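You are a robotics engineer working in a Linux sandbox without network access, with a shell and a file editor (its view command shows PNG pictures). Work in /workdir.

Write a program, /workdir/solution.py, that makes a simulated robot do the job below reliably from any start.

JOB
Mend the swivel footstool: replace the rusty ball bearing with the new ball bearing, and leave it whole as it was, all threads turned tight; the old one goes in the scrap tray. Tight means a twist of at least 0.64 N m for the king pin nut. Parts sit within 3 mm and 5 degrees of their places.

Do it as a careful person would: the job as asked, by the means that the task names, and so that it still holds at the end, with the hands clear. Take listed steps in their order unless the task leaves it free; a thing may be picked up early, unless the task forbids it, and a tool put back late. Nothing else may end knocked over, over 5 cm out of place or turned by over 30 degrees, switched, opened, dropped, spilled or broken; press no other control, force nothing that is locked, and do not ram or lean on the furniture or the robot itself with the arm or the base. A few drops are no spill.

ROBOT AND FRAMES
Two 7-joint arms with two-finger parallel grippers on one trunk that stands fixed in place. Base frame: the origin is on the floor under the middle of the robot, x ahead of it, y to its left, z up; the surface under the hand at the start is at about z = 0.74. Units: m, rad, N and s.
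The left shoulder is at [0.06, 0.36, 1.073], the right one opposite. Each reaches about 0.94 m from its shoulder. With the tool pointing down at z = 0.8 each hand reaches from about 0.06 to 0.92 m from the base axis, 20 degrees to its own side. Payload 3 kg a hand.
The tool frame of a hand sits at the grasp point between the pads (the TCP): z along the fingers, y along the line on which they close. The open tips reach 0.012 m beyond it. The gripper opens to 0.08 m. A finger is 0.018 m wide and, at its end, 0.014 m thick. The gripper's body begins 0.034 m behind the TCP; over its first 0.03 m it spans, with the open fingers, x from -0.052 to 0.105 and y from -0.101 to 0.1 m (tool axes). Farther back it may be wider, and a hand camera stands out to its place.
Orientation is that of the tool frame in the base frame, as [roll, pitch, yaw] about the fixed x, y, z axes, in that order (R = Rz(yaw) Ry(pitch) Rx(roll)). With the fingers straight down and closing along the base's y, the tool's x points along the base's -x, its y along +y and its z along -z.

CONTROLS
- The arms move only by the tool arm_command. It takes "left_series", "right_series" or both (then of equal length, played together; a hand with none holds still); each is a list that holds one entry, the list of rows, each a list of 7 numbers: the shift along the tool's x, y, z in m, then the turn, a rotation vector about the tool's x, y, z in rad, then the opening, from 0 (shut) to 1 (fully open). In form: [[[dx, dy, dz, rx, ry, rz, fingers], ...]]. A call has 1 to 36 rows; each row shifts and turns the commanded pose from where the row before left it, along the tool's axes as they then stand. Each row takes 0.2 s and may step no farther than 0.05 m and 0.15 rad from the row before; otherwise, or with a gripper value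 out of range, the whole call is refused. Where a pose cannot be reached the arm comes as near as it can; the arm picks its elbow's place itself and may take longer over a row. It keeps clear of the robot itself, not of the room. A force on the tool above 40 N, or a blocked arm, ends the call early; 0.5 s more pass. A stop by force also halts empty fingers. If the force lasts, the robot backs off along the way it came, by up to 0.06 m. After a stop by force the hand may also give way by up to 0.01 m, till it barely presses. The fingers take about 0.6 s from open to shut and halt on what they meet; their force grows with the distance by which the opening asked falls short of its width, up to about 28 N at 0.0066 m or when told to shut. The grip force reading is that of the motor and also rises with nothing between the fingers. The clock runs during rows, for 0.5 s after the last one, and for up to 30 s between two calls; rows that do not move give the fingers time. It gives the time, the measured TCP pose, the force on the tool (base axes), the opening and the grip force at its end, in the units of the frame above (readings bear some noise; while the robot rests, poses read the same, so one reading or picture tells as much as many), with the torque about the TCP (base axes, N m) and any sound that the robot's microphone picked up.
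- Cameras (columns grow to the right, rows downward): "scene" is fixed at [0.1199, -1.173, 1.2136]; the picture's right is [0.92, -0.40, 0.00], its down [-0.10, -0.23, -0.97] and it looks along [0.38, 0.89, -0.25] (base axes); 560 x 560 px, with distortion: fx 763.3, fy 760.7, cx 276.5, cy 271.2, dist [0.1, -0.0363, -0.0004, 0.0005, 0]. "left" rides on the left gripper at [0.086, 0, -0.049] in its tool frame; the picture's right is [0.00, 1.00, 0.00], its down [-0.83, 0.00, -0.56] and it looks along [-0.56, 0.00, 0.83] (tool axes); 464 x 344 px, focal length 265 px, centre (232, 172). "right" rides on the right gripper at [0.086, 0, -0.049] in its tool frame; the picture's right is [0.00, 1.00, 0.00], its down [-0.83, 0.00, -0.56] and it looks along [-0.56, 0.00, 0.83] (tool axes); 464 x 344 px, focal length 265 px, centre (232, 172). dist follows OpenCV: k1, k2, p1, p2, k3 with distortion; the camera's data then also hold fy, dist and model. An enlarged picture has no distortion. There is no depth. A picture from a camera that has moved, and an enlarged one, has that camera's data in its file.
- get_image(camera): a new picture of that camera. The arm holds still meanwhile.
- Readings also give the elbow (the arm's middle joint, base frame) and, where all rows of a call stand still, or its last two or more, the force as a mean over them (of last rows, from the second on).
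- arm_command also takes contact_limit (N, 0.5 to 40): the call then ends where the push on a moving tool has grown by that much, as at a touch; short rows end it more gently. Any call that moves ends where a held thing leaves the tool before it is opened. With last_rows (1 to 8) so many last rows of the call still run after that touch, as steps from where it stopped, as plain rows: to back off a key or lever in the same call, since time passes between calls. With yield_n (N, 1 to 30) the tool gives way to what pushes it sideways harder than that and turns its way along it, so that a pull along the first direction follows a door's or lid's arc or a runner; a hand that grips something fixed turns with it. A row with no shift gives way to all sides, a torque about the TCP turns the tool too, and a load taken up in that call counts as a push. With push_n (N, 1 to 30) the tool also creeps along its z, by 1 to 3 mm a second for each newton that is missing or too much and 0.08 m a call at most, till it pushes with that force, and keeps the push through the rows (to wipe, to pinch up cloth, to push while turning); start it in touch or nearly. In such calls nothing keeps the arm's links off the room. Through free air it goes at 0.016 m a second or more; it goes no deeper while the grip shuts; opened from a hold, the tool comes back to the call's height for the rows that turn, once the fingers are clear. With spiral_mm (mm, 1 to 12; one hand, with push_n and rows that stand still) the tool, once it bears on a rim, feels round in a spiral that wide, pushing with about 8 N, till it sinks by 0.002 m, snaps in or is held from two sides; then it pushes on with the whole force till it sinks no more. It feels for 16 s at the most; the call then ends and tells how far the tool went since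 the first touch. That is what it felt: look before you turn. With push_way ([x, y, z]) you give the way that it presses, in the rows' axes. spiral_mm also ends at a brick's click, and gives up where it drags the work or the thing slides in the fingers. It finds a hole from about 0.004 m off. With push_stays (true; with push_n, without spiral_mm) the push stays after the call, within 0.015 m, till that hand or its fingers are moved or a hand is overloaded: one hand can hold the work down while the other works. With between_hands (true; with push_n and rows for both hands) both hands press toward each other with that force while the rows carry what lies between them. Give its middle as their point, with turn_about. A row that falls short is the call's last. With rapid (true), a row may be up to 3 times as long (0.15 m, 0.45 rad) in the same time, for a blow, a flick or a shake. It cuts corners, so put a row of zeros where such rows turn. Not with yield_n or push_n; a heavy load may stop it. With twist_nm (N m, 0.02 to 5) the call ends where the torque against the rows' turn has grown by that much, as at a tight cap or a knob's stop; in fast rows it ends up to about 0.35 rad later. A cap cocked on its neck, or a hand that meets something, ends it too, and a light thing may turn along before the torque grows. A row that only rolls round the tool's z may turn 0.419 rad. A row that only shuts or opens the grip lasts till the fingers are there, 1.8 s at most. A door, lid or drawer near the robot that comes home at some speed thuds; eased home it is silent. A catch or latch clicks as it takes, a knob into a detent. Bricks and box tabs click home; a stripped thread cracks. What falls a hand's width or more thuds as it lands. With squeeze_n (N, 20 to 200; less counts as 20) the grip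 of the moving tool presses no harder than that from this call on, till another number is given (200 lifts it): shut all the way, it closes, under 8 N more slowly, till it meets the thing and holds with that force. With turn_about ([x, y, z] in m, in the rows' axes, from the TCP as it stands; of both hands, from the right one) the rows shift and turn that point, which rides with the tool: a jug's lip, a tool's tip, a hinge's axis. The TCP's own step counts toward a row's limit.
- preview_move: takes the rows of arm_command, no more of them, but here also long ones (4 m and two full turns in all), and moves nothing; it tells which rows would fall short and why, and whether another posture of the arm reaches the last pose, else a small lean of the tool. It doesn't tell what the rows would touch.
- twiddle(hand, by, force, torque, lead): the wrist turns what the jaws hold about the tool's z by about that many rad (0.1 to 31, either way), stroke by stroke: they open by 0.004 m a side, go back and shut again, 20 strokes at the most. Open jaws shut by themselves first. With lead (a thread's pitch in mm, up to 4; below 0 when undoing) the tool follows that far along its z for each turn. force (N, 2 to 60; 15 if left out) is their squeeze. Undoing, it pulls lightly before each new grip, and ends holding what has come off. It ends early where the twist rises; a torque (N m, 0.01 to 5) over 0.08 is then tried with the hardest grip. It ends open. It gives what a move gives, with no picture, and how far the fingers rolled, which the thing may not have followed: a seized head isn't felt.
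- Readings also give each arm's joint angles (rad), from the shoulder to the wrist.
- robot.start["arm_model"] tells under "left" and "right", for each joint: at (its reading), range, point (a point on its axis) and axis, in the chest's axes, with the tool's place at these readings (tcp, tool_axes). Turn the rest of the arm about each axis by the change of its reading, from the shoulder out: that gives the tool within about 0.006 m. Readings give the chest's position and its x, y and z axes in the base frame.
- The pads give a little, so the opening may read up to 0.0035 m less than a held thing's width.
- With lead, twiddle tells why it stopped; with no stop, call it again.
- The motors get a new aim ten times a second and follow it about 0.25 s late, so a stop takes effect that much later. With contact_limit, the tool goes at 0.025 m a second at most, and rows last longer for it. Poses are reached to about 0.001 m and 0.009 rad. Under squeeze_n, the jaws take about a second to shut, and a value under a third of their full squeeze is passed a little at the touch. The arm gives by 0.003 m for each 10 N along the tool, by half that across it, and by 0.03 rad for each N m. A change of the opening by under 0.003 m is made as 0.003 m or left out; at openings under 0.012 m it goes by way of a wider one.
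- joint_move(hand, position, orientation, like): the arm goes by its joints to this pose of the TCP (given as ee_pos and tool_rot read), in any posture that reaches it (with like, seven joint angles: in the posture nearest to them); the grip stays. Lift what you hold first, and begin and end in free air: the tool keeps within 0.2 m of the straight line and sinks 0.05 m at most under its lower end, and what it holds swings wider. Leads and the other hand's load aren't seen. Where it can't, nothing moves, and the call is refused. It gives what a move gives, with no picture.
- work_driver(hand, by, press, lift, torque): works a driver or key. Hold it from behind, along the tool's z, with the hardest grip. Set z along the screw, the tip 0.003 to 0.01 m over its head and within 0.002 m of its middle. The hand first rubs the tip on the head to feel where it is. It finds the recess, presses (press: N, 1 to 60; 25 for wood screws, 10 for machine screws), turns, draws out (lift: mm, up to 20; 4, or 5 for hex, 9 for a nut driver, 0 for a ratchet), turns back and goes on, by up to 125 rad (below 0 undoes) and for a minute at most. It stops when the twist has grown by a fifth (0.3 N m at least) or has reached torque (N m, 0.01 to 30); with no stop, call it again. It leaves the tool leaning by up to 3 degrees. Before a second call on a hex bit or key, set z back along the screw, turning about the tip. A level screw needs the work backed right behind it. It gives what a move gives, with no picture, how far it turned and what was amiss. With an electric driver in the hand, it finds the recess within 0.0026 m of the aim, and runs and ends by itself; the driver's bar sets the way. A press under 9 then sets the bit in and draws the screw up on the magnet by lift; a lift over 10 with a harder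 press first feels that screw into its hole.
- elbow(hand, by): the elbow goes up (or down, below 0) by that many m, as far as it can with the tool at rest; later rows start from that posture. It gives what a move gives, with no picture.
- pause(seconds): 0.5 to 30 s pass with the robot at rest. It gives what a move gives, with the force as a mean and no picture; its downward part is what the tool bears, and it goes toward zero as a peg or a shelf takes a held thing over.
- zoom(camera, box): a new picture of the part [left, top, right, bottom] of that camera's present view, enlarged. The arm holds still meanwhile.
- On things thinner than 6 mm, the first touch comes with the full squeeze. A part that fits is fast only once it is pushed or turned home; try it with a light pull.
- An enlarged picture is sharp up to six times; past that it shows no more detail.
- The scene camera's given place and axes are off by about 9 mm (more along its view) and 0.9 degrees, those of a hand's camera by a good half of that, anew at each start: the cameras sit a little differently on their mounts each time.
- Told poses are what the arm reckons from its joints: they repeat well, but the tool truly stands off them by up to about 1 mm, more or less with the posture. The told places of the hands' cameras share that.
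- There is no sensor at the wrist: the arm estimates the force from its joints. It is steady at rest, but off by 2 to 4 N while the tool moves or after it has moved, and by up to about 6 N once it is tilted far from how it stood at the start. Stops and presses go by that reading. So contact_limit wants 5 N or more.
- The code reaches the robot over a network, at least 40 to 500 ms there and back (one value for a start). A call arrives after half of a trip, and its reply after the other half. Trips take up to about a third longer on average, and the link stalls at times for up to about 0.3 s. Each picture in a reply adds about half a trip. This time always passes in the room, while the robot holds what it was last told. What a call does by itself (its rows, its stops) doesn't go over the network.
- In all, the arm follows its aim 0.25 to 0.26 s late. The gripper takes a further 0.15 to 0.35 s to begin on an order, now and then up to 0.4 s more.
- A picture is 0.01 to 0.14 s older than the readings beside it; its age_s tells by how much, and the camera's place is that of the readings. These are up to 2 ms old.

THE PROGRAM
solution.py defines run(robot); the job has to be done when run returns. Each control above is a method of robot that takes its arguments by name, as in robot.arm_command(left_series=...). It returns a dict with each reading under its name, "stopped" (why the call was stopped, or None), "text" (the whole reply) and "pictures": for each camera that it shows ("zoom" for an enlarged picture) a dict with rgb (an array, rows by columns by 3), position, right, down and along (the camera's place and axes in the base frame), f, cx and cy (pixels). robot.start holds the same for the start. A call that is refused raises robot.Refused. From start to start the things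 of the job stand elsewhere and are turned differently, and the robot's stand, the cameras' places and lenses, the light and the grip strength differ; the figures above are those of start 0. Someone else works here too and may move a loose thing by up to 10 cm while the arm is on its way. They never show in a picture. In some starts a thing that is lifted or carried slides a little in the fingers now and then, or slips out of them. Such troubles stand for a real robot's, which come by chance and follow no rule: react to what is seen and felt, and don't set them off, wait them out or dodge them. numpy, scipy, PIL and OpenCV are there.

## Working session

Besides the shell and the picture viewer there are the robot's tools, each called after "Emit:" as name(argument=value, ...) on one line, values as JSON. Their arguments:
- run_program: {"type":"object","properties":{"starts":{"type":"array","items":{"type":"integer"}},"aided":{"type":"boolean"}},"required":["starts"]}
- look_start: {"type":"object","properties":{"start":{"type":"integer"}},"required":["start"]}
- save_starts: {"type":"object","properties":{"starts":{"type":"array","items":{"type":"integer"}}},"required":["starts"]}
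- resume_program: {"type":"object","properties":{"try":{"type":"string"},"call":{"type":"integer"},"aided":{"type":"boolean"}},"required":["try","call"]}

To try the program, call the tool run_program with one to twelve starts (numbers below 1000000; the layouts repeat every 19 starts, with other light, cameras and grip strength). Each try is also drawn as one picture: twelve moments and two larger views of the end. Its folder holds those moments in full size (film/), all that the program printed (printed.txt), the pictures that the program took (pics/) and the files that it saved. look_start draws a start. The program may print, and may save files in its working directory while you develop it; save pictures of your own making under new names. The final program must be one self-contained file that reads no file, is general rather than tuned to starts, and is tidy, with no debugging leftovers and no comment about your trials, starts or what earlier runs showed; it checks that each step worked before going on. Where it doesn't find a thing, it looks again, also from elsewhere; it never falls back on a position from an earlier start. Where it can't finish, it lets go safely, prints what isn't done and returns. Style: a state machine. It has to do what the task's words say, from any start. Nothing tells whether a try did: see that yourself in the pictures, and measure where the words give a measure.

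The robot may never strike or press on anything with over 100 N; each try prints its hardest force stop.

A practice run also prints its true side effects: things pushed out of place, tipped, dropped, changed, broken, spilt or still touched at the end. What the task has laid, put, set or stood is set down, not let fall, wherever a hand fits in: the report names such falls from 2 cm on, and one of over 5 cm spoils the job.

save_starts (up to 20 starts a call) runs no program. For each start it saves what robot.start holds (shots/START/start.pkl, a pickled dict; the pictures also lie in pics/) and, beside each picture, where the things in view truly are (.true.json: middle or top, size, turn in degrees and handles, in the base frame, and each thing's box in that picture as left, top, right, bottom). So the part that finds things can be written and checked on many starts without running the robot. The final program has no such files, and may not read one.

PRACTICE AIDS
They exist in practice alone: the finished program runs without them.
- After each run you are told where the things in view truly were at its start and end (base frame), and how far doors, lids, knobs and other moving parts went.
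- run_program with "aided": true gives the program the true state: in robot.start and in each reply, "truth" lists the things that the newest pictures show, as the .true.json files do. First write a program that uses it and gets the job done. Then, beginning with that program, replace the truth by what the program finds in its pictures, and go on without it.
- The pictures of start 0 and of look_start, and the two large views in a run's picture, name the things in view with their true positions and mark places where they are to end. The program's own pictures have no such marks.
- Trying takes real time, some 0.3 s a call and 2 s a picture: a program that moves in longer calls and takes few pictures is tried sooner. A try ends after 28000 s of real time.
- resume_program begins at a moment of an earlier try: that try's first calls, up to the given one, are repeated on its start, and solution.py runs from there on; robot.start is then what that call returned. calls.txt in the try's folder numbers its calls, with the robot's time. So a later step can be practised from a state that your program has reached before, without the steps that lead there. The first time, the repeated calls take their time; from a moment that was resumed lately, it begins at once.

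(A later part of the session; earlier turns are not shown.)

```bash
cd /workdir && cat src/p4_*.py src/p5_*.py | tail -c +29001 | head -c 29500
```

```text
 - arm.shoulder) + 0.2 * bool(arm.load))
                stands = [self.over(arm, point, 0.0) @ pose(pitch=radians(24))
                          for point in np.linspace(target, (0.5, 0.1, 1.05), 10)]
                yield from ((arm, stand) for stand in self.usable(arm, stands)[:1])
        for shift, (arm, lookout) in product(((0, 0), (-0.03, 0.1), (-0.03, -0.1)), self.lookouts):
            if not arm.is_barred(stand := pose(*shift) @ lookout):
                yield arm, stand

    def search(self, thing):
        """Searches for a thing whose place is not known; one that was on the stool may have fallen off.

        After a failed grip the search begins elsewhere, since the view may have misled.
        """
        may_fall = bool(thing.tumbles) and self.stool is not None
        stands, first = list(self.search_stands(thing)), len(thing.failed_grips)
        for arm, stand in stands[first:] + stands[:first]:
            if not arm.load:
                arm.opening = arm.FULL_OPENING
            self.look_from(arm, stand)
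            if (self.scan_fallen if may_fall and not thing.on_stool else self.scan)(arm, thing):
                return
        if not (may_fall and thing.on_stool):
            raise Stuck(f"the {thing.name} is nowhere to be seen")
        thing.on_stool = False
        self.search(thing)

    def calibrate(self, arm, thing, shape, stands, height_spread):
        """Finds how the camera sits on the hand, from views of one thing taken from all round it."""
        camera, edge_sets, place = arm.camera, [], thing.place
        spread = [0.05, 0.05, height_spread, 0.003, 0.003, 0.2]
        reach, heights = (0.004, (0.0,)) if camera.calibrated else (0.02, (-0.007, 0.0, 0.007))
        for roll, back, height in stands:
            middle = transform(place, shape.points.mean(0) * [1, 1, 0])
            hand = self.over(arm, middle, height, radians(roll)) @ pose(back)
            if arm.reaches(hand):
                arm.go(hand) if edge_sets else self.use(arm, hand)
                found = self.sight(arm, thing, place, reach, 0.04, ROUGHLY, shape, heights)
                if found:
                    edge_sets.append(found.edges)
                    for softness in (30, 8, 2):
                        place = solve(edge_sets, place, thing.place, spread, softness, camera)
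        if len(edge_sets) >= 4:
            edge_sets = [find_edges(edges.view, shape, place, thing.cell) for edges in edge_sets]
            place = solve(edge_sets, place, thing.place, spread, 1.0, camera)
        log("calibrated", arm.side, camera.mount * 1000, fmt(place), [round(float(e.quality), 2) for e in edge_sets])  #dbg
        if len(edge_sets) < 4 or np.median([edges.quality for edges in edge_sets]) < 0.35:
            camera.mount = camera.expected_mount
            thing.lose(thing.place)
            raise Setback(f"the views of the {thing.name} do not agree")
        camera.calibrated, camera.expected_mount = True, camera.mount
        camera.mount_spread = np.array([0.001] * 3 + [0.004] * 3)
        self.note(thing, place)

    def sight_load(self, arm):
        """The pose of the thing in hand, in the hand's frame, or None if it is not to be seen."""
        thing = arm.load
        shape = carried(thing.detail, arm.held)
        view = arm.look(surroundings(shape, arm.pose, 0.006))
        spread, slides = (PIVOTED, [0.0]) if thing is self.spanner else (IN_HAND, np.arange(-0.006, 0.003, 0.002))
        for drops, pitches in (([0.0], [0]), (slides, range(-24, 25, 3))):
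            guesses = [view.hand @ pose(z=drop, pitch=radians(pitch)) for drop in drops for pitch in pitches]
            found = locate(view, shape, guesses, 0.007, min(thing.cell, 0.0007), spread, min(len(guesses), 8))
            if found.quality > 0.8:
                break
        slide = inverse(view.hand) @ found.place
        log("grip", thing.name, fmt(slide @ arm.held), "q%.2f" % found.quality, "slide", np.round(1000 * slide[:3, 3], 1), "%.1f°" % math.degrees(to_twist(slide)[4]), "w", arm.width, DBG.true(thing.name))  #dbg
        return slide @ arm.held if found.quality >= 0.4 else None

    def check_grip(self, arm):
        """Notes how the thing sits in the fingers, since it may have slid; tells whether it was seen."""
        held = self.sight_load(arm)
        if held is not None:
            arm.held = held
            if arm.load is not self.spanner:
                arm.midline = float(np.clip(held[1, 3], -0.003, 0.003))
        return held is not None

    # ---- taking and laying down

    def plan_grip(self, arm, thing, grips, goals=None):
        """The thing's pose and the one of these grips with which the arm takes it best, and reaches the goals."""
        options = [(place, grip) for grip in grips if all(arm.reaches(goal @ grip) for goal in goals or ())
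                   for place in thing.alike(thing.place)]
        costs = self.rate_hands(arm, [place @ grip for place, grip in options], thing, thing.width,
                                min(thing.width + 0.018, arm.FULL_OPENING))
        return options[costs.argmin()] if np.isfinite(costs).any() else None

    def plan_taking(self, arm, thing, goals):
        """Which hand takes the thing up and how: this one if it can, with a proper grip rather than a makeshift."""
        for grips, taker in product((thing.grips, thing.makeshift_grips()), (arm, self.other(arm))):
            plan = self.plan_grip(taker, thing, grips, goals if taker is arm and grips is thing.grips else None)
            if plan:
                return taker, *plan
        return None

    def take(self, arm, thing, place, grip):
        """Looks at the thing once more from close by, and grips it."""
        thing.failed_grips.append(place @ grip)
        arm.opening = min(thing.width + 0.018, arm.FULL_OPENING)
        self.use(arm, place @ grip @ pose(z=thing.standoff))
        thing.place = place
        self.confirm(arm, thing)
        if angle_between(thing.place, place) > radians(10):
            arm.go(raised(arm.aim, 0.02))
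            return
        hand = arm.gripping(thing.place, grip) @ pose(z=-0.002 if self.is_askew(thing) else 0.0)
        depth = 0.025 if thing is self.seat else thing.height + 0.006
        self.lower_fingers(arm, thing, off_table(hand, arm.opening), depth)
        self.shut_fingers(arm, thing, thing.place, thing.width - 0.004, thing.width + 0.005)
        arm.makeshift = not any(np.allclose(grip, proper) for proper in thing.grips)

    def plan_pinch(self):
        """The best pinch across the spanner, however it lies: the arm, its pose, and the grip that this amounts to."""
        spanner, plans = self.spanner, []
        yaw = bearing_to((0, 0), spanner.place[:3, 0])
        for arm, along, way, shallow in product(self.arms, np.linspace(0.006, -0.194, 21), (0, pi), (0.0, 0.006)):
            point = transform(spanner.place, (along, 0, 0))
            hands = [off_table(pose(*point, yaw + way, radians(lean)) @ pose(z=shallow), 0.0)
                     for lean in range(-32, 33, 8)]
            costs = self.rate_hands(arm, hands, spanner, 0.0, spanner.width_at(along) + 0.014, 0.712)
            costs += 100 * (shallow + max(0.0, along)) + 8 * abs(along - spanner.MIDDLE)
            plans += [(cost, arm, hand, pose(along, yaw=way))
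                      for cost, hand in zip(costs, hands) if np.isfinite(cost) and not arm.load]
        return min(plans, key=lambda plan: plan[0])[1:] if plans else None

    def pinch(self, arm, hand, grip):
        """Lifts the spanner out of a tight spot by a pinch, which only serves to lay it out in the open."""
        spanner, place, width = self.spanner, self.spanner.place, self.spanner.width_at(grip[0, 3])
        log("pinch", arm.side, fmt(hand), "along %.0f" % (1000 * grip[0, 3]), "of", fmt(place))  #dbg
        spanner.failed_grips.append(hand)
        arm.opening = width + 0.014
        self.use(arm, hand @ pose(z=spanner.standoff))
        spanner.lose(place)
        self.lower_fingers(arm, spanner, hand, 0.035, 0.02)
        self.shut_fingers(arm, spanner, place, spanner.least_width, width + 0.004)
        arm.makeshift = True
        self.lift(arm)
        arm.held = inverse(grip)

    def lower_fingers(self, arm, thing, hand, depth, slack=0.0035):
        """Lowers the open fingers round the thing by this depth, or by this much less if they meet something."""
        self.approach(arm, hand @ pose(z=depth))
        arm.trim(hand @ pose(z=depth), 0.0007)
        for _ in range(2):
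            touched = arm.feel(-hand[:3, 2] * arm.short_of(hand), 6.0, 0.0012)
            if not touched or arm.short_of(hand) < 0.0035:
                break
        log("lowered", touched, "%.1f" % (1000 * arm.short_of(hand)), "tips %.1f" % (1000 * (tip_height(arm.pose, arm.opening) - TABLE)))  #dbg
        if touched and arm.short_of(hand) > slack:
            arm.go(arm.aim @ pose(z=0.04))
            raise Setback(f"the fingers came down on top of the {thing.name}")
        if touched:
            arm.go(arm.pose @ pose(z=0.0012))

    def shut_fingers(self, arm, thing, place, least, most):
        """Shuts the fingers on the thing at this place; it is in hand if they stop between these widths."""
        held, opening = inverse(arm.pose) @ place, arm.opening
        arm.set_fingers(0.0)
        log("closed on", thing.name, arm.width, arm.squeeze, fmt(held), arm.force)  #dbg
        if not least < arm.width < most:
            arm.set_fingers(opening)
            arm.go(arm.aim @ pose(z=thing.standoff))
            raise Setback(f"the fingers missed the {thing.name}")
        arm.load, arm.held = thing, held
        thing.place, thing.failed_grips = place, []
        if thing.home is None:
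            thing.home = place

    def lift(self, arm):
        """Draws the thing just gripped straight up, off the table or the king pin."""
        thing = arm.load
        top = arm.pose[2, 3] + (0.025 + max(0.0, thing.height - thing.seated) if thing.on_stool else 0.033)
        for _ in range(4):
            if not arm.feel_to(top, 15.0, 0.004):
                was_loose, place = not thing.on_stool, self.table.under(thing)
                thing.place, thing.on_stool = None, False
                if was_loose:
                    self.table.bare |= place & self.table.low
                    self.carry_clear(arm)
                return
        arm.go(raised(thing.place @ inverse(arm.held), 0.001), 0.002)
        self.release(arm)
        raise Setback(f"the {thing.name} does not come away")

    def carry_clear(self, arm):
        """Brings a fallen thing out from under the top of the stool."""
        points = transform(arm.aim, np.vstack([transform(arm.held, arm.load.shape.points), HAND_OUTLINE]))
        gap = np.linalg.norm(points[points[:, 2] < PIN_TOP - 0.015, :2] - self.stool[:2, 3], axis=1).min(initial=1.0)
        if gap < 0.1:
            outward = pose(yaw=bearing_to(self.stool[:3, 3], arm.aim[:3, 3]))[:3, 0]
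            arm.play(arm.route(arm.drawn_in(pose(*outward * (0.1 - gap)) @ arm.aim), 0.005), contact_limit=15.0)

    def release(self, arm):
        """Opens the fingers and draws the hand up to where it sees the thing."""
        thing, arm.load = arm.load, None
        thing.place = level(arm.pose @ arm.held)
        arm.set_fingers(max(thing.width, arm.width) + 0.012)
        arm.go(raised(arm.aim, 0.02), 0.007)
        arm.go(raised(arm.aim, thing.standoff - 0.02))

    def set_down(self, arm, place):
        """Lays the thing in hand at the place, lowering it until it is borne or the fingertips are all but down."""
        thing = arm.load
        self.use(arm, raised(place @ inverse(arm.held), 0.04))
        self.check_grip(arm)
        hand = place @ inverse(arm.held)
        slack = tip_height(hand, thing.width) - (place[2, 3] - thing.height) - TIP_GAP + 0.0005
        arm.go(raised(hand, 0.012))
        for _ in range(3):
            touched = arm.feel_to(hand[2, 3] - min(slack, 0.012), 6.0, 0.0015)
            if not touched or arm.pose[2, 3] < hand[2, 3] + 0.003:
                break
        log("set down", thing.name, touched, "%.1f" % (1000 * (arm.pose[2, 3] - hand[2, 3])), fmt(place))  #dbg
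        if arm.pose[2, 3] > hand[2, 3] + 0.009 if touched else slack > 0.012:
            self.table.bare &= ~self.table.within(place[:3, 3], 0.06)
            arm.go(raised(hand, 0.04))
            raise Setback(f"the {thing.name} finds no rest there")
        self.release(arm)
        thing.place[2, 3] = place[2, 3]
        self.confirm(arm, thing)

    def lay_out(self, arm, place):
        """Lays the spanner down from a pinch, on an arc round its far end; if held by its faces, it is tipped over."""
        hand = place @ inverse(arm.held)
        far = max((transform(place, self.spanner.shape.points * [1, 0, 0]) - hand[:3, 3])[:, :2], key=np.linalg.norm)
        self.use(arm, arm.drawn_in(pose(*far, np.linalg.norm(far) + 0.04) @ hand))
        _peek(self, arm)  #dbg
        arm.feel((0, 0, -0.045), step=0.004)
        height = arm.pose[2, 3] - hand[2, 3]
        arm.play([arm.drawn_in(pose(*far * (1 - math.cos(angle)), height * math.sin(angle)) @ hand)
                  for angle in np.linspace(pi / 2, 0.2, 35)], contact_limit=15.0)
        log("arc", "%.0f of %.0f" % (1000 * height, 1000 * np.linalg.norm(far)), fmt(arm.pose), arm.force)  #dbg
        hand = off_table(hand @ rolled(radians(20) if arm.width < 0.012 else 0.0), arm.width + 0.012)
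        for _ in range(3):
            touched = arm.play(arm.route(hand, 0.004), contact_limit=10.0)
            log("laid out", touched, fmt(arm.pose), fmt(hand), arm.width, arm.force)  #dbg
            if not touched or arm.short_of(hand) < 0.02:
                break
        self.release(arm)
        self.spanner.lose(place @ pose(self.spanner.MIDDLE))

    def put_aside(self, arm, taker=None):
        place = self.free_spot(arm.load, arm, taker or arm)
        self.lay_out(arm, place) if self.dangles(arm) else self.set_down(arm, place)

    def ways_out(self, thing):
        """The shifts that bring a thing into the open, best first; one that stands on edge is tipped over."""
        points, others = thing.points()[::2, :2], KDTree(self.obstacles(thing)[:, :2])
        ways, lengths = [pose(yaw=yaw)[:3, 0] for yaw in np.arange(0, 2 * pi, pi / 12)], (0.03, 0.05, 0.08)
        if tilt_of(thing.place) > radians(72):
            ways, lengths = [way for way in ways if abs(way @ thing.place[:3, 2]) > 0.85], (0.03,)

        def worth(shift):
            gaps = [np.minimum(others.query(points + share * shift[:2])[0], 0.06) for share in (0.3, 0.65, 1.0)]
            remote = np.linalg.norm(points.mean(0) + shift[:2] - (0.5, 0.2))
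            return np.mean(gaps) + np.min(gaps, axis=1).mean() - 0.3 * max(0.25, remote)

        return sorted((way * length for way in ways for length in lengths), key=worth, reverse=True)

    def plan_drag(self, thing):
        """The arm, the pose in which its shut fingertips rest on the thing, and the shift to drag it by."""
        points = thing.points()
        middle = points.mean(0)
        radii = np.linalg.norm(points - middle, axis=1)
        rim = points[radii > 0.5 * radii.max()]
        spots = middle + 0.7 * (rim[::len(rim) // 12] - middle)
        options = []
        for arm in (arm for arm in self.arms if not arm.load):
            hands = [self.over(arm, spot, TIPS + 0.002, roll) @ pose(pitch=radians(lean))
                     for spot in spots for roll in YAWS for lean in (0, -18, 25, -35)]
            costs = self.rate_hands(arm, hands, thing, 0.0, 0.0, 0.712)
            options += [(cost, arm, hand) for cost, hand in zip(costs, hands) if np.isfinite(cost)]
        for shift in self.ways_out(thing):
            across = np.cross(shift, [0, 0, 1]) / np.linalg.norm(shift)
            plans = [(cost + 30 * abs((hand[:3, 3] - middle) @ across), arm, hand)
                     for cost, arm, hand in options if arm.reaches(pose(*shift) @ hand, 0.712)]
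            if plans:
                return *min(plans, key=lambda plan: plan[0])[1:], shift
        raise Stuck(f"the {thing.name} is out of reach")

    def drag(self, thing):
        """Presses the shut fingertips on a thing that they cannot get round, and draws it into the open."""
        arm, hand, shift = self.plan_drag(thing)
        points = thing.points()
        log("drag", thing.name, fmt(thing.place), arm.side, fmt(hand), shift * 1000)  #dbg
        near = points[np.linalg.norm(points[:, :2] - hand[:2, 3], axis=1) < 0.035]
        thing.failed_grips.append(hand)
        arm.opening = 0.0
        self.use(arm, hand @ pose(z=thing.standoff))
        thing.lose(thing.place)
        self.approach(arm, hand @ pose(z=near[:, 2].max(initial=hand[2, 3] - TIPS) + TIPS + 0.008 - hand[2, 3]))
        beyond = np.clip(tip_height(hand, 0.0) - TABLE - 0.003, 0.006, 0.025)
        if arm.feel(-hand[:3, 2] * (arm.short_of(hand) + beyond), 6.0, 0.0015):
            log("pressed", fmt(arm.pose), arm.force)  #dbg
            arm.play(arm.route(pose(*shift) @ arm.aim, 0.003), push_n=8.0, contact_limit=20.0)
            log("dragged", fmt(arm.pose), arm.force)  #dbg
            thing.last_seen, thing.failed_grips = pose(*shift) @ thing.last_seen, []
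        arm.go(arm.aim @ pose(z=thing.standoff), 0.01)

    def carrier(self, thing, places):
        """An arm that can lay the thing at one of the places, and the first such place."""
        for arm in sorted(self.arms, key=lambda arm: arm.load is not thing):
            grips = [inverse(arm.held)] if arm.load is thing else thing.grips
            for place in places:
                if any(arm.reaches(place @ grip) and arm.reaches(raised(place @ grip, 0.2)) for grip in grips):
                    return arm, place
        raise Stuck(f"the place for the {thing.name} is out of reach")

    def fetch(self, arm, thing, goals=None, lift=True):
        """Gets the thing into this hand; from out of its reach it comes by way of a nearer spot."""
        for _ in range(12):
            holder = self.holder(thing)
            if holder is arm and not arm.makeshift and all(
                    arm.reaches(goal @ inverse(arm.held), 0.71, 0.05) for goal in goals or ()):
                return
            if holder:
                self.put_aside(holder, arm)
            elif arm.load:
                self.put_aside(arm)
            elif thing.place is None:
                self.search(thing)
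            else:
                self.pick_up(arm, thing, goals, lift)
        raise Setback(f"the {thing.name} has not come to hand")

    def pick_up(self, arm, thing, goals=None, lift=True):
        """Takes the thing with this hand or else the other.

        Where neither gets a grip on it, the spanner is pinched, a loose cross that is in the way comes off,
        or the thing is dragged clear.
        """
        plan, failures = self.plan_taking(arm, thing, goals), len(thing.failed_grips)
        if plan and (thing.on_stool or failures < (2 if thing is self.spanner else 3)):
            taker, place, grip = plan
            self.take(taker, thing, place, grip)
            if taker.load and (lift or not thing.on_stool):
                self.lift(taker)
        elif thing.on_stool:
            raise Stuck(f"the {thing.name} is out of reach")
        elif thing is self.spanner and failures < 5 and (plan := self.plan_pinch()):
            self.pinch(*plan)
        elif self.cross.on_stool and not self.nut.on_stool and distance(thing.place, self.stool) < 0.17:
            self.pick_up(self.left, self.cross)
        else:
            self.drag(thing)
```

```bash
cd /workdir && cat src/p6_*.py | head -c 29500
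```

```text
# ---------------------------------------------------------------- the job

PITCH = 0.0015
PRESS, PRESS_RADIUS = 34.0, 0.08
JAW_CLEAR = 0.022
TRAY_FLOOR = 0.004
TWIST_AIM, TWIST_ENOUGH, TWIST_LOOSE = 1.2, 1.0, 0.4
MOST_VISITS = 30


class Job(Bench):
    """The states of the job. Each does its step, checks it and names the next one."""

    def __init__(self, robot):
        super().__init__(robot)
        self.mishaps = (Setback, robot.Refused, np.linalg.LinAlgError, cv2.error)
        self.interrupted = None
        self.failed_strokes = 0
        self.seat_on_base = 0.0
        self.nut_tight = False

    def run(self):
        state, visits = self.survey, Counter()
        state = _resume(self, state)  #dbg
        while state:
            _state(self, state)  #dbg
            if state not in (self.recover, self.tidy):
                self.interrupted = state
            visits[state] += 1
            try:
                if visits[state] > MOST_VISITS:
                    raise Stuck("it does not come right")
                state = state()
            except self.mishaps as setback:
                log("SETBACK", setback, "" if isinstance(setback, Setback) else _tb.format_exc())  #dbg
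                print(f"Trying again, since {setback}.")
                state = self.recover
            except Stuck as reason:
                log("STUCK", reason)  #dbg
                print(f"Leaving a step undone, since {reason}.")
                visits.clear()
                state = self.skip_step()

    # ---- the stool

    def over_pin(self, height, roll=0.0):
        return self.over(self.left, self.stool[:3, 3], height, roll)

    def seat_of(self, thing, yaw=0.0):
        """The pose of a part in its place on the stool."""
        return pose(*self.stool[:2, 3], self.stool[2, 3] + thing.seated, yaw)

    def is_seated(self, thing):
        return (thing.on_stool and thing.place is not None
                and abs(thing.place[2, 3] - self.seat_of(thing)[2, 3]) < 0.0022)

    def seat_yaw(self):
        """The seat's turn when it stands on the base as it did at first."""
        return yaw_of(self.base.place) + self.seat_on_base

    def follow_stool(self, axis):
        """Notes where the king pin, with all that is on it, now stands."""
        self.stool[:2, 3] = axis[:2, 3]
        for thing in self.things:
            if thing.on_stool and thing.place is not None:
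                thing.place[:2, 3] = axis[:2, 3]

    def sight_axis(self, thing, height=0.0, spread=UPRIGHT, heights=(0.0,)):
        """Finds the king pin, or the nut at about this height on it, from where the left hand is."""
        guess = raised(self.seat_of(thing), height)
        for reach in (0.004, 0.02):
            found = self.sight(self.left, thing, guess, reach, None, spread, None, heights)
            if found:
                thing.place = level(found.place)
                self.follow_stool(thing.place)
                return thing.place
        thing.lose(guess)
        raise Setback(f"the {thing.name} is not where it was")

    def sight_cross(self):
        """Notes how the cross, which swivels freely, stands on the stool; tells whether it was seen."""
        arm, cross = self.left, self.cross
        self.use(arm, self.over_pin(0.1))
        guess = self.seat_of(cross, yaw_of(cross.place))
        found = self.sight(arm, cross, guess, 0.006, 0.1) or self.sight(arm, cross, guess, 0.03, pi / 4)
        if found:
            cross.place = level(found.place)
            if distance(cross.place, self.stool) > 0.003:
                self.follow_stool(cross.place)
        return bool(found)

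    def confirm_cross(self):
        if not self.sight_cross():
            self.cross.lose(self.cross.place)
            raise Setback("the cross is not where it was")

    def sight_base(self):
        """Notes how the base's feet are turned, within an eighth of a turn of how they were."""
        arm, base = self.left, self.base
        guess = pose(*self.stool[:2, 3], TABLE + base.height, yaw_of(base.place))
        for roll in (0.0, -1.0, 1.0):
            self.use(arm, self.over_pin(0.15, roll) @ pose(-0.04))
            found = self.sight(arm, base, guess, 0.004, pi / 4, least=0.3)
            if found:
                base.place = level(found.place)
                return

    def swivel(self, yaw):
        """Grips the seat on the stool and swivels it, with the cross under it, to this turn."""
        arm, seat = self.left, self.seat
        turned = self.seat_of(seat, yaw)
        self.fetch(arm, seat, [turned], lift=False)
        arm.go(turned @ inverse(self.seat_of(seat, yaw_of(seat.place))) @ arm.aim)
        seat.place = level(arm.pose @ arm.held)
        self.cross.place = self.seat_of(self.cross, yaw)

    # ---- states: taking stock

    def survey(self):
        """Maps the table and finds the stool, the spanner, the new bearing and the tray."""
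        self.seat.on_stool = True
        for arm, lookout in self.lookouts:
            self.use(arm, lookout)
            for opening in (0.0, arm.FULL_OPENING):
                arm.set_fingers(opening)
                self.table.add(arm.look())
            if lookout[0, 3] > 0.6:
                for thing in [self.seat] if arm is self.left else [self.spanner, self.new, self.tray]:
                    if thing.place is None:
                        self.scan(arm, thing)
        for thing in (self.seat, self.new, self.spanner, self.tray):
            if thing.place is None:
                self.search(thing)
        return self.study_spanner

    def study_spanner(self):
        """Calibrates the right camera on the spanner."""
        self.calibrate(self.right, self.spanner, self.spanner.shape,
                       [(0, -0.02, 0.26), (-50, 0.0, 0.2), (30, 0.0, 0.2), (90, 0.02, 0.2), (150, 0.04, 0.2),
                        (60, 0.0, 0.27)], 0.0005)
        return self.study_seat

    def study_seat(self):
        """Tells the seat's two ends apart by the corners of its slots, and calibrates the left camera on them."""
        seat, arm = self.seat, self.left
        self.use(arm, self.over(arm, seat.place[:3, 3], 0.17) @ pose(-0.02))
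        view = arm.look(surroundings(SLOTS, seat.place, 0.02))
        fits = [locate(view, SLOTS, [seat.place @ pose(z=height, yaw=way + turn) for turn in (-0.08, 0, 0.08)
                                     for height in (-0.006, 0.006)], 0.02, 0.0012, ROUGHLY) for way in (0, pi)]
        log("seat ways", [(fmt(f.place), round(float(f.quality), 2)) for f in fits])  #dbg
        best = max(fits, key=lambda fit: fit.quality)
        if best.quality < SURE:
            seat.lose(seat.place)
            raise Setback("the seat is not where it was")
        seat.place = pose(*best.place[:2, 3], seat.place[2, 3], yaw_of(best.place))
        self.calibrate(arm, seat, SLOTS, [(0, -0.02, 0.17), (-70, 0.0, 0.08), (-150, 0.0, 0.08),
                                          (-100, -0.02, 0.17), (20, 0.0, 0.08), (95, 0.0, 0.08)], 0.0005)
        self.stool = raised(seat.place, -seat.seated)
        self.base.place = seat.place.copy()
        for thing in (self.nut, self.cross, self.ring, self.rusty, self.pin):
            thing.on_stool, thing.place = True, self.seat_of(thing, yaw_of(seat.place))
        return self.lift_seat

    # ---- states: taking the stool apart

    def lift_seat(self):
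        """Swivels the seat until an arm of the cross points at the right shoulder, lifts it off and lays it aside."""
        arm = self.left
        if self.seat.on_stool:
            toward = bearing_to(self.stool[:3, 3], self.right.shoulder)
            self.swivel(self.seat_yaw() + wrap(toward - self.seat_yaw(), pi / 2))
            self.lift(arm)
        if arm.load:
            self.put_aside(arm)
        return self.study_nut

    def study_nut(self):
        """Feels the height of the nut, refines the camera's mount on its sharp edges, and looks at the base.

        The mount also tells how near to its jaw the spanner must be held for the camera to see it.
        """
        arm, nut = self.left, self.nut
        arm.opening = 0.006
        self.use(arm, self.over_pin(0.05))
        self.sight_axis(nut, 0.0, LYING, (-0.002, 0.0, 0.002))
        arm.go(self.over_pin(TIPS + 0.008))
        touched = arm.feel((0, 0, -0.016), 6.0, 0.0015)
        felt = arm.pose[2, 3] - TIPS
        log("nut felt at", felt, "seen at", nut.place[2, 3])  #dbg
        arm.go(self.over_pin(0.05))
        if not touched or abs(felt - nut.place[2, 3]) > 0.004:
            raise Setback("the nut is not felt where it is seen")
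        nut.place[2, 3] = felt
        arm.opening = 0.05
        self.calibrate(arm, nut, NUT, [(0, 0.0, 0.03), (-90, 0.0, 0.03), (-180, 0.0, 0.03), (-150, 0.055, 0.03),
                                       (-60, 0.0, 0.13), (30, 0.055, 0.03), (90, 0.0, 0.03)], 0.0001)
        self.stool[2, 3] = nut.place[2, 3]
        self.follow_stool(nut.place)
        self.spanner.hold_at(max(self.spanner.grips[0][0, 3], arm.camera.place()[0, 3] - 0.005))
        seat_yaw = self.seat_yaw()
        self.sight_base()
        self.seat_on_base = seat_yaw - yaw_of(self.base.place)
        return self.loosen_nut

    def loosen_nut(self):
        """Works the spanner until the nut turns freely; where that cannot be told, the fingers try it."""
        if self.failed_strokes % 3 == 2:
            self.failed_strokes += 1
            return self.unscrew_nut
        swing, twist = self.work_spanner(radians(45), 3.0)
        if twist < TWIST_LOOSE or swing > radians(35):
            self.failed_strokes = 0
            return self.unscrew_nut
        return self.loosen_nut

    def unscrew_nut(self):
        """Spins the loosened nut off with the fingers and lays it aside."""
        arm, nut = self.left, self.nut
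        if arm.load is self.spanner:
            self.put_aside(arm)
        if nut.on_stool and not arm.load:
            before = self.fingers_round_nut(0.003)
            self.twiddle(-8.0 if before < 0.001 else -16.0)
            if arm.squeeze < 5 or abs(arm.width - nut.width) > 0.004:
                arm.go(raised(arm.aim, 0.02), 0.005)
                risen = self.nut_height(before + 0.002) > before + 0.001
                return self.unscrew_nut if risen or before > 0.001 else self.loosen_nut
            arm.load, arm.opening, arm.makeshift = nut, 0.0, False
            arm.held = pose(y=arm.midline) @ inverse(nut.grips[0])
        if nut.on_stool:
            self.lift(arm)
        if arm.load:
            self.put_aside(arm)
        self.failed_strokes = 0
        return self.strip_pin

    def strip_pin(self):
        """Takes the cross, the ring and the rusty bearing off the king pin, one at a time."""
        arm = self.left
        if not arm.load:
            thing = next((thing for thing in (self.cross, self.ring, self.rusty) if thing.on_stool), None)
            if thing is None:
                return self.scrap_bearing
            self.fetch(arm, thing)
        elif arm.load.on_stool:
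            self.lift(arm)
        if arm.load is self.rusty:
            return self.scrap_bearing
        self.put_aside(arm)
        return self.strip_pin

    def tray_places(self):
        """Places on the tray's floor, turned so that the fingers open along its length."""
        floor = raised(self.tray.place, TRAY_FLOOR + self.rusty.height - self.tray.height)
        return [floor @ pose(yaw=way + turn) for turn in (0, -0.3, 0.3) for way in (-pi / 2, pi / 2)]

    def is_scrapped(self):
        rusty, tray = self.rusty, self.tray
        if rusty.place is None or tray.place is None:
            return False
        x, y, z = (inverse(tray.place) @ rusty.place)[:3, 3]
        return abs(x) < 0.036 and abs(y) < 0.026 and z < -0.005 and tilt_of(rusty.place) < radians(10)

    def scrap_bearing(self):
        """Lays the rusty bearing in the scrap tray."""
        if self.is_scrapped():
            return self.stack_pin
        if self.tray.place is None:
            self.search(self.tray)
        arm, place = self.carrier(self.rusty, self.tray_places())
        self.fetch(arm, self.rusty)
        self.use(arm, raised(place @ inverse(arm.held), 0.13))
        self.confirm(arm, self.tray)
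        carrier, place = self.carrier(self.rusty, self.tray_places())
        if carrier is arm:
            self.set_down(arm, place)
        return self.scrap_bearing

    # ---- states: putting it together

    def stack_pin(self):
        """Puts the new bearing, the ring and the cross on the king pin, one at a time."""
        arm = self.left
        thing = next((thing for thing in (self.new, self.ring, self.cross) if not self.is_seated(thing)), None)
        if thing is None:
            return self.start_nut
        if thing is self.cross:
            yaw = yaw_of(thing.home)
            self.fetch(arm, thing, [self.seat_of(thing, yaw)])
        else:
            self.fetch(arm, thing)
            yaw = yaw_of(self.over_pin(0.0) @ arm.held)
        self.line_up(yaw)
        self.lower_into_place(self.seat_of(thing, yaw), thing.height - thing.seated)
        thing.on_stool = True
        self.release(arm)
        self.confirm(arm, thing)
        if not self.is_seated(thing):
            raise Setback(f"the {thing.name} does not sit in its place")
        return self.stack_pin

    def line_up(self, yaw):
        """Brings the part in hand over the king pin, and looks at both."""
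        arm = self.left
        self.use(arm, pose(*self.stool[:2, 3], self.stool[2, 3] + 0.06, yaw) @ inverse(arm.held))
        if not self.check_grip(arm) or tilt_of(arm.held) > radians(8):
            self.put_aside(arm)
            raise Setback("the part sits badly in the fingers")
        self.sight_axis(self.pin)

    def lower_into_place(self, place, depth):
        """Lowers the part in hand by this depth, over the king pin or into the cross's holes."""
        arm, thing = self.left, self.left.load
        hand = place @ inverse(arm.held)
        arm.go(raised(hand, depth + 0.01))
        arm.settle(raised(hand, depth + 0.003))
        spirals = [3.0, 5.0]
        for _ in range(8):
            before = arm.pose[2, 3]
            touched = arm.feel_to(hand[2, 3] - 0.007, 8.0)
            blocked = before - arm.pose[2, 3] < 0.0006
            log("inserted", touched, np.round(1000 * (arm.pose - hand)[:3, 3], 1), arm.force)  #dbg
            if touched and arm.pose[2, 3] < hand[2, 3] + (0.003 if blocked else 0.0015):
                return
            if not touched or (blocked and not spirals):
                break
            if blocked:
                arm.play([arm.aim] * 2, push_n=8.0, spiral_mm=spirals.pop(0))
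                log("spiral", fmt(arm.pose), DBG.reply["stopped"])  #dbg
        arm.go(raised(arm.aim, hand[2, 3] + depth + 0.01 - arm.pose[2, 3]), 0.004)
        self.put_aside(arm)
        raise Setback(f"the {thing.name} does not go into its place")

    def start_nut(self):
        """Sets the nut on the king pin and turns it until the thread holds it."""
        arm, nut = self.left, self.nut
        if nut.on_stool:
            if arm.load:
                self.release(arm)
            return self.run_nut_down
        self.fetch(arm, nut)
        if not self.is_seated(self.cross):
            return self.stack_pin
        yaw = yaw_of(self.over_pin(0.0, radians(105)) @ arm.held)
        self.line_up(yaw)
        hand = raised(self.seat_of(nut, yaw), nut.height) @ inverse(arm.held)
        arm.go(raised(hand, 0.01))
        arm.settle(raised(hand, 0.003))
        nut.on_stool = arm.feel_to(hand[2, 3] - 0.007)
        log("nut on pin", nut.on_stool, np.round(1000 * (arm.pose - hand)[:3, 3], 1), arm.force)  #dbg
        if nut.on_stool:
            start = arm.aim @ arm.held
            arm.play([raised(start @ pose(yaw=-angle), -0.002 - PITCH * angle / (2 * pi)) @ inverse(arm.held)
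                      for angle in np.linspace(0, radians(300), 40)])
            log("turned", fmt(start), fmt(arm.pose @ arm.held), arm.force, arm.torque)  #dbg
            arm.go(arm.pose)
            nut.on_stool = arm.feel((0, 0, 0.005), 6.0, 0.001)
        if not nut.on_stool:
            arm.go(raised(arm.aim, 0.02))
            raise Setback("the thread has not taken the nut")
        log("pulled", fmt(arm.pose @ arm.held))  #dbg
        return self.start_nut

    def run_nut_down(self):
        """Spins the nut down with the fingers until it sits."""
        arm, nut = self.left, self.nut
        if not nut.on_stool:
            return self.start_nut
        before = self.fingers_round_nut(0.0)
        stopped = self.twiddle(min(16.0, 2 * pi * max(before, 0.0) / PITCH + 2.0), torque=0.15)
        arm.go(raised(arm.aim, 0.02), 0.005)
        after = self.nut_height(max(0.0, before - 0.003))
        return self.tighten_nut if stopped and after < 0.001 else self.run_nut_down

    def tighten_nut(self):
        """Works the spanner until the twist is well over what is asked."""
        _, twist = self.work_spanner(radians(-50), TWIST_AIM)
        self.nut_tight = twist >= TWIST_ENOUGH
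        return self.return_spanner if self.nut_tight else self.tighten_nut

    def is_returned(self):
        spanner = self.spanner
        return spanner.place is not None and (spanner.home is None or (
            distance(spanner.place, spanner.home) < 0.025
            and abs(wrap(yaw_of(spanner.place) - yaw_of(spanner.home))) < radians(12)))

    def return_spanner(self):
        """Lays the spanner back where it was taken from."""
        spanner = self.spanner
        if self.is_returned():
            return self.fit_seat
        home = pose(*spanner.home[:2, 3], TABLE + spanner.height, yaw_of(spanner.home))
        arm, place = self.carrier(spanner, [home])
        self.fetch(arm, spanner, [place])
        self.set_down(arm, place)
        return self.return_spanner

    def fit_seat(self):
        """Lowers the seat's pegs into the cross."""
        arm, seat = self.left, self.seat
        if self.is_seated(seat):
            return self.swivel_seat
        if seat.on_stool:
            self.fetch(arm, seat)
        if arm.load:
            self.put_aside(arm)
        self.nut_height(0.0)
        self.sight_base()
        self.confirm_cross()
        yaw = yaw_of(self.cross.home) + wrap(yaw_of(self.cross.place) - yaw_of(self.cross.home), pi / 2)
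        place = pose(*self.cross.place[:2, 3], self.seat_of(seat)[2, 3], yaw)
        self.fetch(arm, seat, [place, self.seat_of(seat, self.seat_yaw())])
        self.use(arm, raised(place @ inverse(arm.held), 0.04))
        self.check_grip(arm)
        self.lower_into_place(place, 0.012)
        seat.place, seat.on_stool = level(arm.pose @ arm.held), True
        return self.swivel_seat

    def swivel_seat(self):
        """Swivels the seat back to how it stood, lets go and looks whether it sits."""
        arm, seat = self.left, self.seat
        if not arm.load and not self.is_seated(seat):
            return self.fit_seat
        if not arm.load and abs(wrap(yaw_of(seat.place) - self.seat_yaw())) < radians(2.5):
            return self.finish
        self.swivel(self.seat_yaw())
        self.release(arm)
        self.confirm(arm, seat)
        return self.swivel_seat

    def finish(self):
        """Lays down whatever is still in hand, takes the hands clear and tells how the job stands."""
        with suppress(*self.mishaps):
            self.leave_stool()
        for arm, step in product(self.arms, (self.let_go, self.park)):
            with suppress(*self.mishaps):
                step(arm)
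        steps = {"the rusty bearing is not in the tray": self.is_scrapped(),
                 "the new bearing is not in the stool": self.new.on_stool,
                 "the nut is not tightened": self.nut_tight,
                 "the spanner is not back in its place": self.is_returned(),
                 "the seat is not back on": self.nut_tight and self.is_seated(self.seat)}
        undone = [text for text, done in steps.items() if not done]
        print("Not done: " + "; ".join(undone) + "." if undone else "The footstool is mended.")
        log("FINISH", undone)  #dbg
        return None

    # ---- the spanner

    def steadying_pose(self):
        """Where the right hand's fingertips rest on the cross."""
        arm, cross = self.right, self.cross.place
        toward = bearing_to(cross[:3, 3], arm.shoulder)
        way = toward + wrap(yaw_of(cross) - toward, pi / 2)
        point = transform(pose(*cross[:3, 3], way), (PRESS_RADIUS, 0, 0.015))
        hands = [self.over(arm, point, 0.0) @ pose(pitch=-radians(lean)) for lean in (38, 45, 52)]
        return next((hand for hand in hands if arm.stretch(hand) < 0.69), hands[-1])

    def spanner_hand(self, side, swing=0.0, back=0.0, up=0.0):
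        """The hand's pose with the jaw on one of the nut's six sides, swung round it, drawn back or lifted."""
        jaw = self.nut.place @ pose(z=up, yaw=pi / 6 + side * pi / 3 + swing) @ pose(-back)
        return jaw @ pose(yaw=-self.spanner.jaw_turn, pitch=radians(0.5)) @ inverse(self.left.held)

    def plan_stroke(self, swing):
        """The side of the nut to work from, and how much of the swing the arms allow from there.

        A stroke is best when it is long enough, and pushes the stool along the steadied arm of the cross.
        Only where there is no such stroke is the arm taken to the very end of its reach.
        """
        arm, nut = self.left, self.nut.place[:3, 3]
        steadied = bearing_to(nut, self.steadying_pose()[:3, 3])
        hardest = radians(10 if swing > 0 else 28)

        def handle(side, angle):
            return wrap(bearing_to(nut, self.spanner_hand(side, angle)[:3, 3]) - steadied - pi)

        def possible(side, angle, stretch, margin):
            hands = [self.spanner_hand(side, angle, back) for back in (0.0, JAW_CLEAR)]
            return -radians(52) < handle(side, angle) < radians(85) and all(
                arm.reaches(hand, stretch, margin) and arm.roll(hand) > arm.roll_range[0] for hand in hands)

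        for least, *limits in ((radians(12), 0.71, -0.12), (radians(5), 0.716, -0.2)):
            strokes = []
            for side in range(6):
                *_, end = 0.0, *takewhile(lambda angle: possible(side, angle, *limits), np.linspace(0, swing, 26))
                if abs(end) > least:
                    peak = handle(side, np.clip(end, -hardest, hardest))
                    strokes.append((min(abs(end), radians(20)) * (1 + 0.6 * abs(math.sin(peak))), side, end))
            log("strokes", [(round(math.degrees(handle(s[1], 0))), round(math.degrees(s[2]))) for s in sorted(strokes, reverse=True)], "failed", self.failed_strokes)  #dbg
            if strokes:
                return sorted(strokes, reverse=True)[self.failed_strokes % len(strokes)][1:]
        raise Stuck("the spanner cannot be brought to the nut")

    def sight_nut(self, side):
        """Looks at the nut past the spanner in hand, from near where the jaw will go on."""
        arm, hand = self.left, self.spanner_hand(side, up=0.03)
        self.use(arm, min((hand @ pose(-0.03, aside) for aside in (-0.032, 0.032)), key=arm.stretch))
        self.sight_axis(self.nut, self.nut.place[2, 3] - self.stool[2, 3], LYING)

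    def ready_spanner(self, swing):
        """Brings the spanner over the nut; gives the side to work from and the swing that it allows."""
        arm, spanner = self.left, self.spanner
        if arm.load is None:
            self.confirm_cross()
        self.fetch(arm, spanner)
        _checkpoint(self)  #dbg
        arm.rise_to(self.safe_height(arm))
        if not self.check_grip(arm) or tilt_of(arm.held) > radians(10):
            spanner.balance(arm.held[2, 0])
            self.put_aside(arm)
            raise Setback("the spanner sits badly in the fingers")
        self.sight_nut(self.plan_stroke(swing)[0])
        return self.plan_stroke(swing)

    def seat_jaw(self, side):
        """Slides the jaw onto the nut, weaving a little so that it does not catch on the corners."""
        arm = self.left
        self.travel(arm, self.spanner_hand(side, 0, JAW_CLEAR + 0.002, 0.015))
        self.check_grip(arm)
        arm.settle(self.spanner_hand(side, 0, JAW_CLEAR + 0.002, 0.004), 0.001)
        arm.settle(self.spanner_hand(side, 0, JAW_CLEAR), 0.0005)
        ahead = (self.spanner_hand(side) - self.spanner_hand(side, 0, 1.0))[:3, 3]
        across = np.cross([0, 0, 1], ahead)

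        def missing():
            return (self.spanner_hand(side) - arm.pose)[:3, 3] @ ahead

        for sway in (0.0016, 0.0022, 0.0028):
            start, rest = arm.aim, missing() - 0.004
            arm.play([pose(*(ahead * rest * k / 48 + across * sway * math.sin(k * pi / 2))) @ start
                      for k in range(1, 49)], contact_limit=10.0)
            log("weave %.1f" % (1000 * missing()), arm.force)  #dbg
            if missing() < 0.006:
                break
            arm.settle(self.spanner_hand(side, 0, JAW_CLEAR), 0.0005)
        for _ in range(2):
            if missing() > 0.0015:
                arm.feel(ahead * (missing() - 0.0003), 8.0)
        log("jaw in %.1f" % (1000 * missing()), arm.force)  #dbg

    def sight_jaw(self):
        """Where the spanner's jaw is, by a look at how it sits in the fingers."""
        arm = self.left
        held = self.sight_load(arm)
        if held is None:
            raise Setback("the spanner's jaw is not to be seen")
        return arm.pose @ held @ pose(yaw=self.spanner.jaw_turn)

    def is_round_nut(self, jaw):
        """Tells whether the nut is well inside a jaw at this pose, and square with it."""
        jaw = inverse(self.nut.place) @ jaw
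        log("jaw offset", 1000 * jaw[:3, 3], "turn %.1f" % math.degrees(wrap(yaw_of(jaw) - pi / 6, pi / 3)))  #dbg
        return (np.linalg.norm(jaw[:2, 3]) < 0.004 and abs(jaw[2, 3]) < 0.005
                and abs(wrap(yaw_of(jaw) - pi / 6, pi / 3)) < radians(10))

    def follow_jaw(self, jaw):
        """Notes how far the stool has slid with the jaw, while an arm of its cross stayed under the right hand."""
        pressed = self.right.pose[:3, 3]
        turn = bearing_to(jaw[:3, 3], pressed) - bearing_to(self.stool[:3, 3], pressed)
        log("slid", 1000 * (jaw - self.stool)[:2, 3])  #dbg
        self.cross.place = self.cross.place @ pose(yaw=turn)
        self.follow_stool(jaw)

    def draw_jaw(self):
        """Draws the jaw right off the nut before lifting it, since it would bind if it tilted."""
        arm = self.left
        jaw = level(arm.pose @ arm.held) @ pose(yaw=self.spanner.jaw_turn)
        near, far = (pose(*(-back * jaw[:3, 0])) @ arm.aim for back in (JAW_CLEAR, JAW_CLEAR + 0.01))
        arm.go(far if arm.reaches(far, 0.712, -0.1) else near, 0.003)
        log("drawn", arm.force)  #dbg
        arm.go(raised(arm.aim, 0.03), 0.005)

    def steady_stool(self, swing):
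        """Presses on the cross with the right hand, down and against the push that the spanner will give."""
        arm, hand = self.right, self.steadying_pose()
        arm.opening = 0.005
        self.travel(arm, pose(*(-0.08 * level(hand)[:3, 0])) @ raised(hand, 0.07))
        arm.go(raised(hand, 0.008))
        for _ in range(2):
            touched = arm.feel_to(hand[2, 3] - 0.014)
            if arm.pose[2, 3] < hand[2, 3] + 0.003:
                break
        log("steady", touched, fmt(arm.pose), fmt(hand), arm.stretch(hand))  #dbg
        if not touched:
            raise Setback("the right hand missed the cross")
        axis = self.nut.place[:3, 3]
        outward = pose(yaw=bearing_to(axis, hand[:3, 3]))[:3, 0]
        push = pose(yaw=bearing_to(axis, self.left.pose[:3, 3]) + math.copysign(pi / 2, swing) + swing / 4)[:3, 0]
        wanted = np.r_[arm.force[:2], PRESS] + 9.0 * (push @ outward) * outward
        for share in (0.7, 0.8, 1.0):
            lack = share * (wanted - arm.force)
            arm.go(pose(*(-(lack @ outward) * outward / 3000 - [0, 0, lack[2] / 1700])) @ arm.aim, 0.002)
            log("press", arm.force, wanted, fmt(arm.pose), fmt(arm.aim))  #dbg

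    def leave_stool(self):
        arm = self.right
        if (self.stool is not None and not arm.load and distance(arm.pose, self.stool) < 0.12
                and arm.pose[2, 3] > PIN_TOP - 0.02 and tilt_of(arm.pose) > radians(30)):
            arm.go(raised(arm.pose, 0.01), 0.004)
            arm.go(pose(*(-0.15 * level(arm.aim)[:3, 0])) @ raised(arm.aim, 0.07))

    def swing_spanner(self, swing, limit):
        """Swings the spanner round the nut and eases off again; gives the angle and the twist at the stroke's end.

        The stroke ends early where the twist reaches the limit, the shank prises the fingers apart, or the arm
        can go no farther.
        """
        arm, axis = self.left, pose(*self.nut.place[:3, 3])
        start, way = arm.aim, np.sign(swing)
        arm.play([start] * 2)
        force, torque, width = arm.force, arm.torque, arm.width
        twists, angle = [0.0], 0.0
        widths = []  #dbg
        while angle < abs(swing) and np.mean(twists[-2:]) < limit and arm.width < width + 0.0015:
            angle = min(abs(swing), angle + (0.03 if twists[-1] > limit - 0.4 else 0.06))
            if arm.play([axis @ pose(yaw=way * angle) @ inverse(axis) @ start]):
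                raise Setback("the spanner's stroke was stopped")
            if arm.hindered:
                break
    
```

```bash
cd /workdir && cat src/p6_*.py | tail -c +29501
```

```text
        moment = arm.torque - torque + np.cross(arm.pose[:3, 3] - axis[:3, 3], arm.force - force)
            twists.append(-way * moment[2])
            widths.append(1000 * (arm.width - width))  #dbg
        log("twists", np.array(twists), "to %.1f°" % math.degrees(angle), "right", self.right.force, "widths", np.array(widths))  #dbg
        eased = axis @ pose(yaw=-way * 0.025 * max(twists[-1], 0.5)) @ inverse(axis) @ arm.pose
        arm.go(eased @ pose(yaw=-way * (arm.width - width) / self.spanner.width), 0.003)
        log("eased", arm.width, arm.force - force, arm.torque - torque)  #dbg
        return angle, np.mean(twists[-2:])

    def work_spanner(self, swing, limit):
        """One stroke of the spanner on the steadied stool; gives its angle and the twist at its end."""
        side, allowed = self.ready_spanner(swing)
        self.failed_strokes += 1
        try:
            self.seat_jaw(side)
            if not self.is_round_nut(self.sight_jaw()):
                raise Setback("the jaw did not go onto the nut")
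            self.steady_stool(swing)
            angle, twist = self.swing_spanner(allowed, limit)
            jaw = self.sight_jaw()
            self.follow_jaw(jaw)
        finally:
            if self.left.load:
                self.draw_jaw()
        self.leave_stool()
        if swing < 0:
            self.sight_nut(side)
            if not self.is_round_nut(jaw):
                raise Setback("the jaw came off the nut")
        if angle >= abs(allowed):
            self.failed_strokes = 0
        return angle, twist

    # ---- the nut between the fingers

    def twiddle(self, turn, **options):
        arm = self.left
        reply = self.robot.twiddle(hand=arm.side, by=turn, lead=math.copysign(PITCH * 1000, turn), force=20, **options)
        arm.take_reply(reply)
        arm.aim, arm.opening = arm.pose, arm.width
        log("twiddle", turn, fmt(arm.pose), arm.width, arm.squeeze, reply["stopped"], reply.get("fingers rolled"), reply.get("strokes"))  #dbg
        return reply["stopped"]

    def nut_height(self, expected):
        """Measures how far the nut stands over its seat on the king pin."""
        arm, nut = self.left, self.nut
        arm.opening = nut.width + 0.012
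        self.use(arm, self.over_pin(0.045))
        return self.sight_axis(nut, expected, LYING, np.arange(-0.004, 0.0041, 0.002))[2, 3] - self.stool[2, 3]

    def fingers_round_nut(self, deeper):
        """Lowers the open fingers round the nut, deeper if there is room; gives its height over its seat."""
        arm, nut = self.left, self.nut
        height = self.nut_height(nut.place[2, 3] - self.stool[2, 3])
        plan = self.plan_grip(arm, nut, nut.grips)
        if not plan:
            raise Stuck("the nut is out of reach")
        self.lower_fingers(arm, nut, raised(arm.gripping(*plan), -np.clip(height, 0.0, deeper)), 0.013)
        return height

    # ---- states: when things go wrong

    def recover(self):
        """Takes empty hands clear and finds what has gone missing."""
        self.leave_stool()
        for arm in self.arms:
            if not arm.load and arm.pose[2, 3] < 0.93:
                arm.set_fingers(max(arm.opening, arm.width + 0.012))
                arm.go(raised(arm.aim, 0.03), 0.008)
        for thing in self.things:
            missing = thing.place is None and thing.last_seen is not None and not self.holder(thing)
            if missing and not self.lies_on_stool(thing):
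                self.search(thing)
                if thing.on_stool and self.stool is not None:
                    self.follow_stool(thing.place)
        if self.is_seated(self.cross) and not self.seat.on_stool and not self.left.load:
            self.sight_cross()
        return self.tidy

    def lies_on_stool(self, thing):
        """Looks whether a part that went missing over the stool has come to rest on the king pin."""
        if self.stool is None or thing.seated is None or distance(thing.last_seen, self.stool) > 0.05:
            return False
        arm = self.left
        if not arm.load:
            arm.opening = arm.FULL_OPENING
        self.use(arm, self.over_pin(thing.seated + thing.standoff + 0.04))
        found = self.sight(arm, thing, self.seat_of(thing), 0.006, None, ROUGHLY, None, (0.0, 0.004, 0.008, 0.012))
        if (found and distance(found.place, self.stool) < 0.004 and tilt_of(found.place) < radians(3)
                and found.place[2, 3] > self.seat_of(thing)[2, 3] - 0.003):
            thing.place, thing.on_stool = level(found.place), True
        return thing.place is not None

    def tidy(self):
        """Takes up a fallen thing that leans on or lies over another; then goes back to the interrupted state."""
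        thing = next((thing for thing in self.lying() if thing.grips and self.is_askew(thing)
                      and not (thing is self.rusty and self.is_scrapped())), None)
        if thing is None:
            return self.interrupted
        for arm in self.arms:
            if arm.load:
                self.put_aside(arm)
        self.pick_up(self.left, thing)
        for arm in self.arms:
            if arm.load:
                self.put_aside(arm, self.left)
        return self.recover

    def skip_step(self):
        """The state after a step that is left undone: the next one if the stool can be made whole without it."""
        for thing in self.things:
            thing.last_seen = None
        return {self.scrap_bearing: self.stack_pin,
                self.return_spanner: self.fit_seat}.get(self.interrupted, self.finish)

    def let_go(self, arm):
        """Lays down the thing in hand: on a free spot if that can be done, and else where it is."""
        if arm.load and not arm.load.on_stool:
            with suppress(Stuck, *self.mishaps):
                self.put_aside(arm)
        if arm.load:
            arm.feel_to(TABLE + TIPS + TIP_GAP)
            self.release(arm)


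def run(robot):
    Job(robot).run()
```

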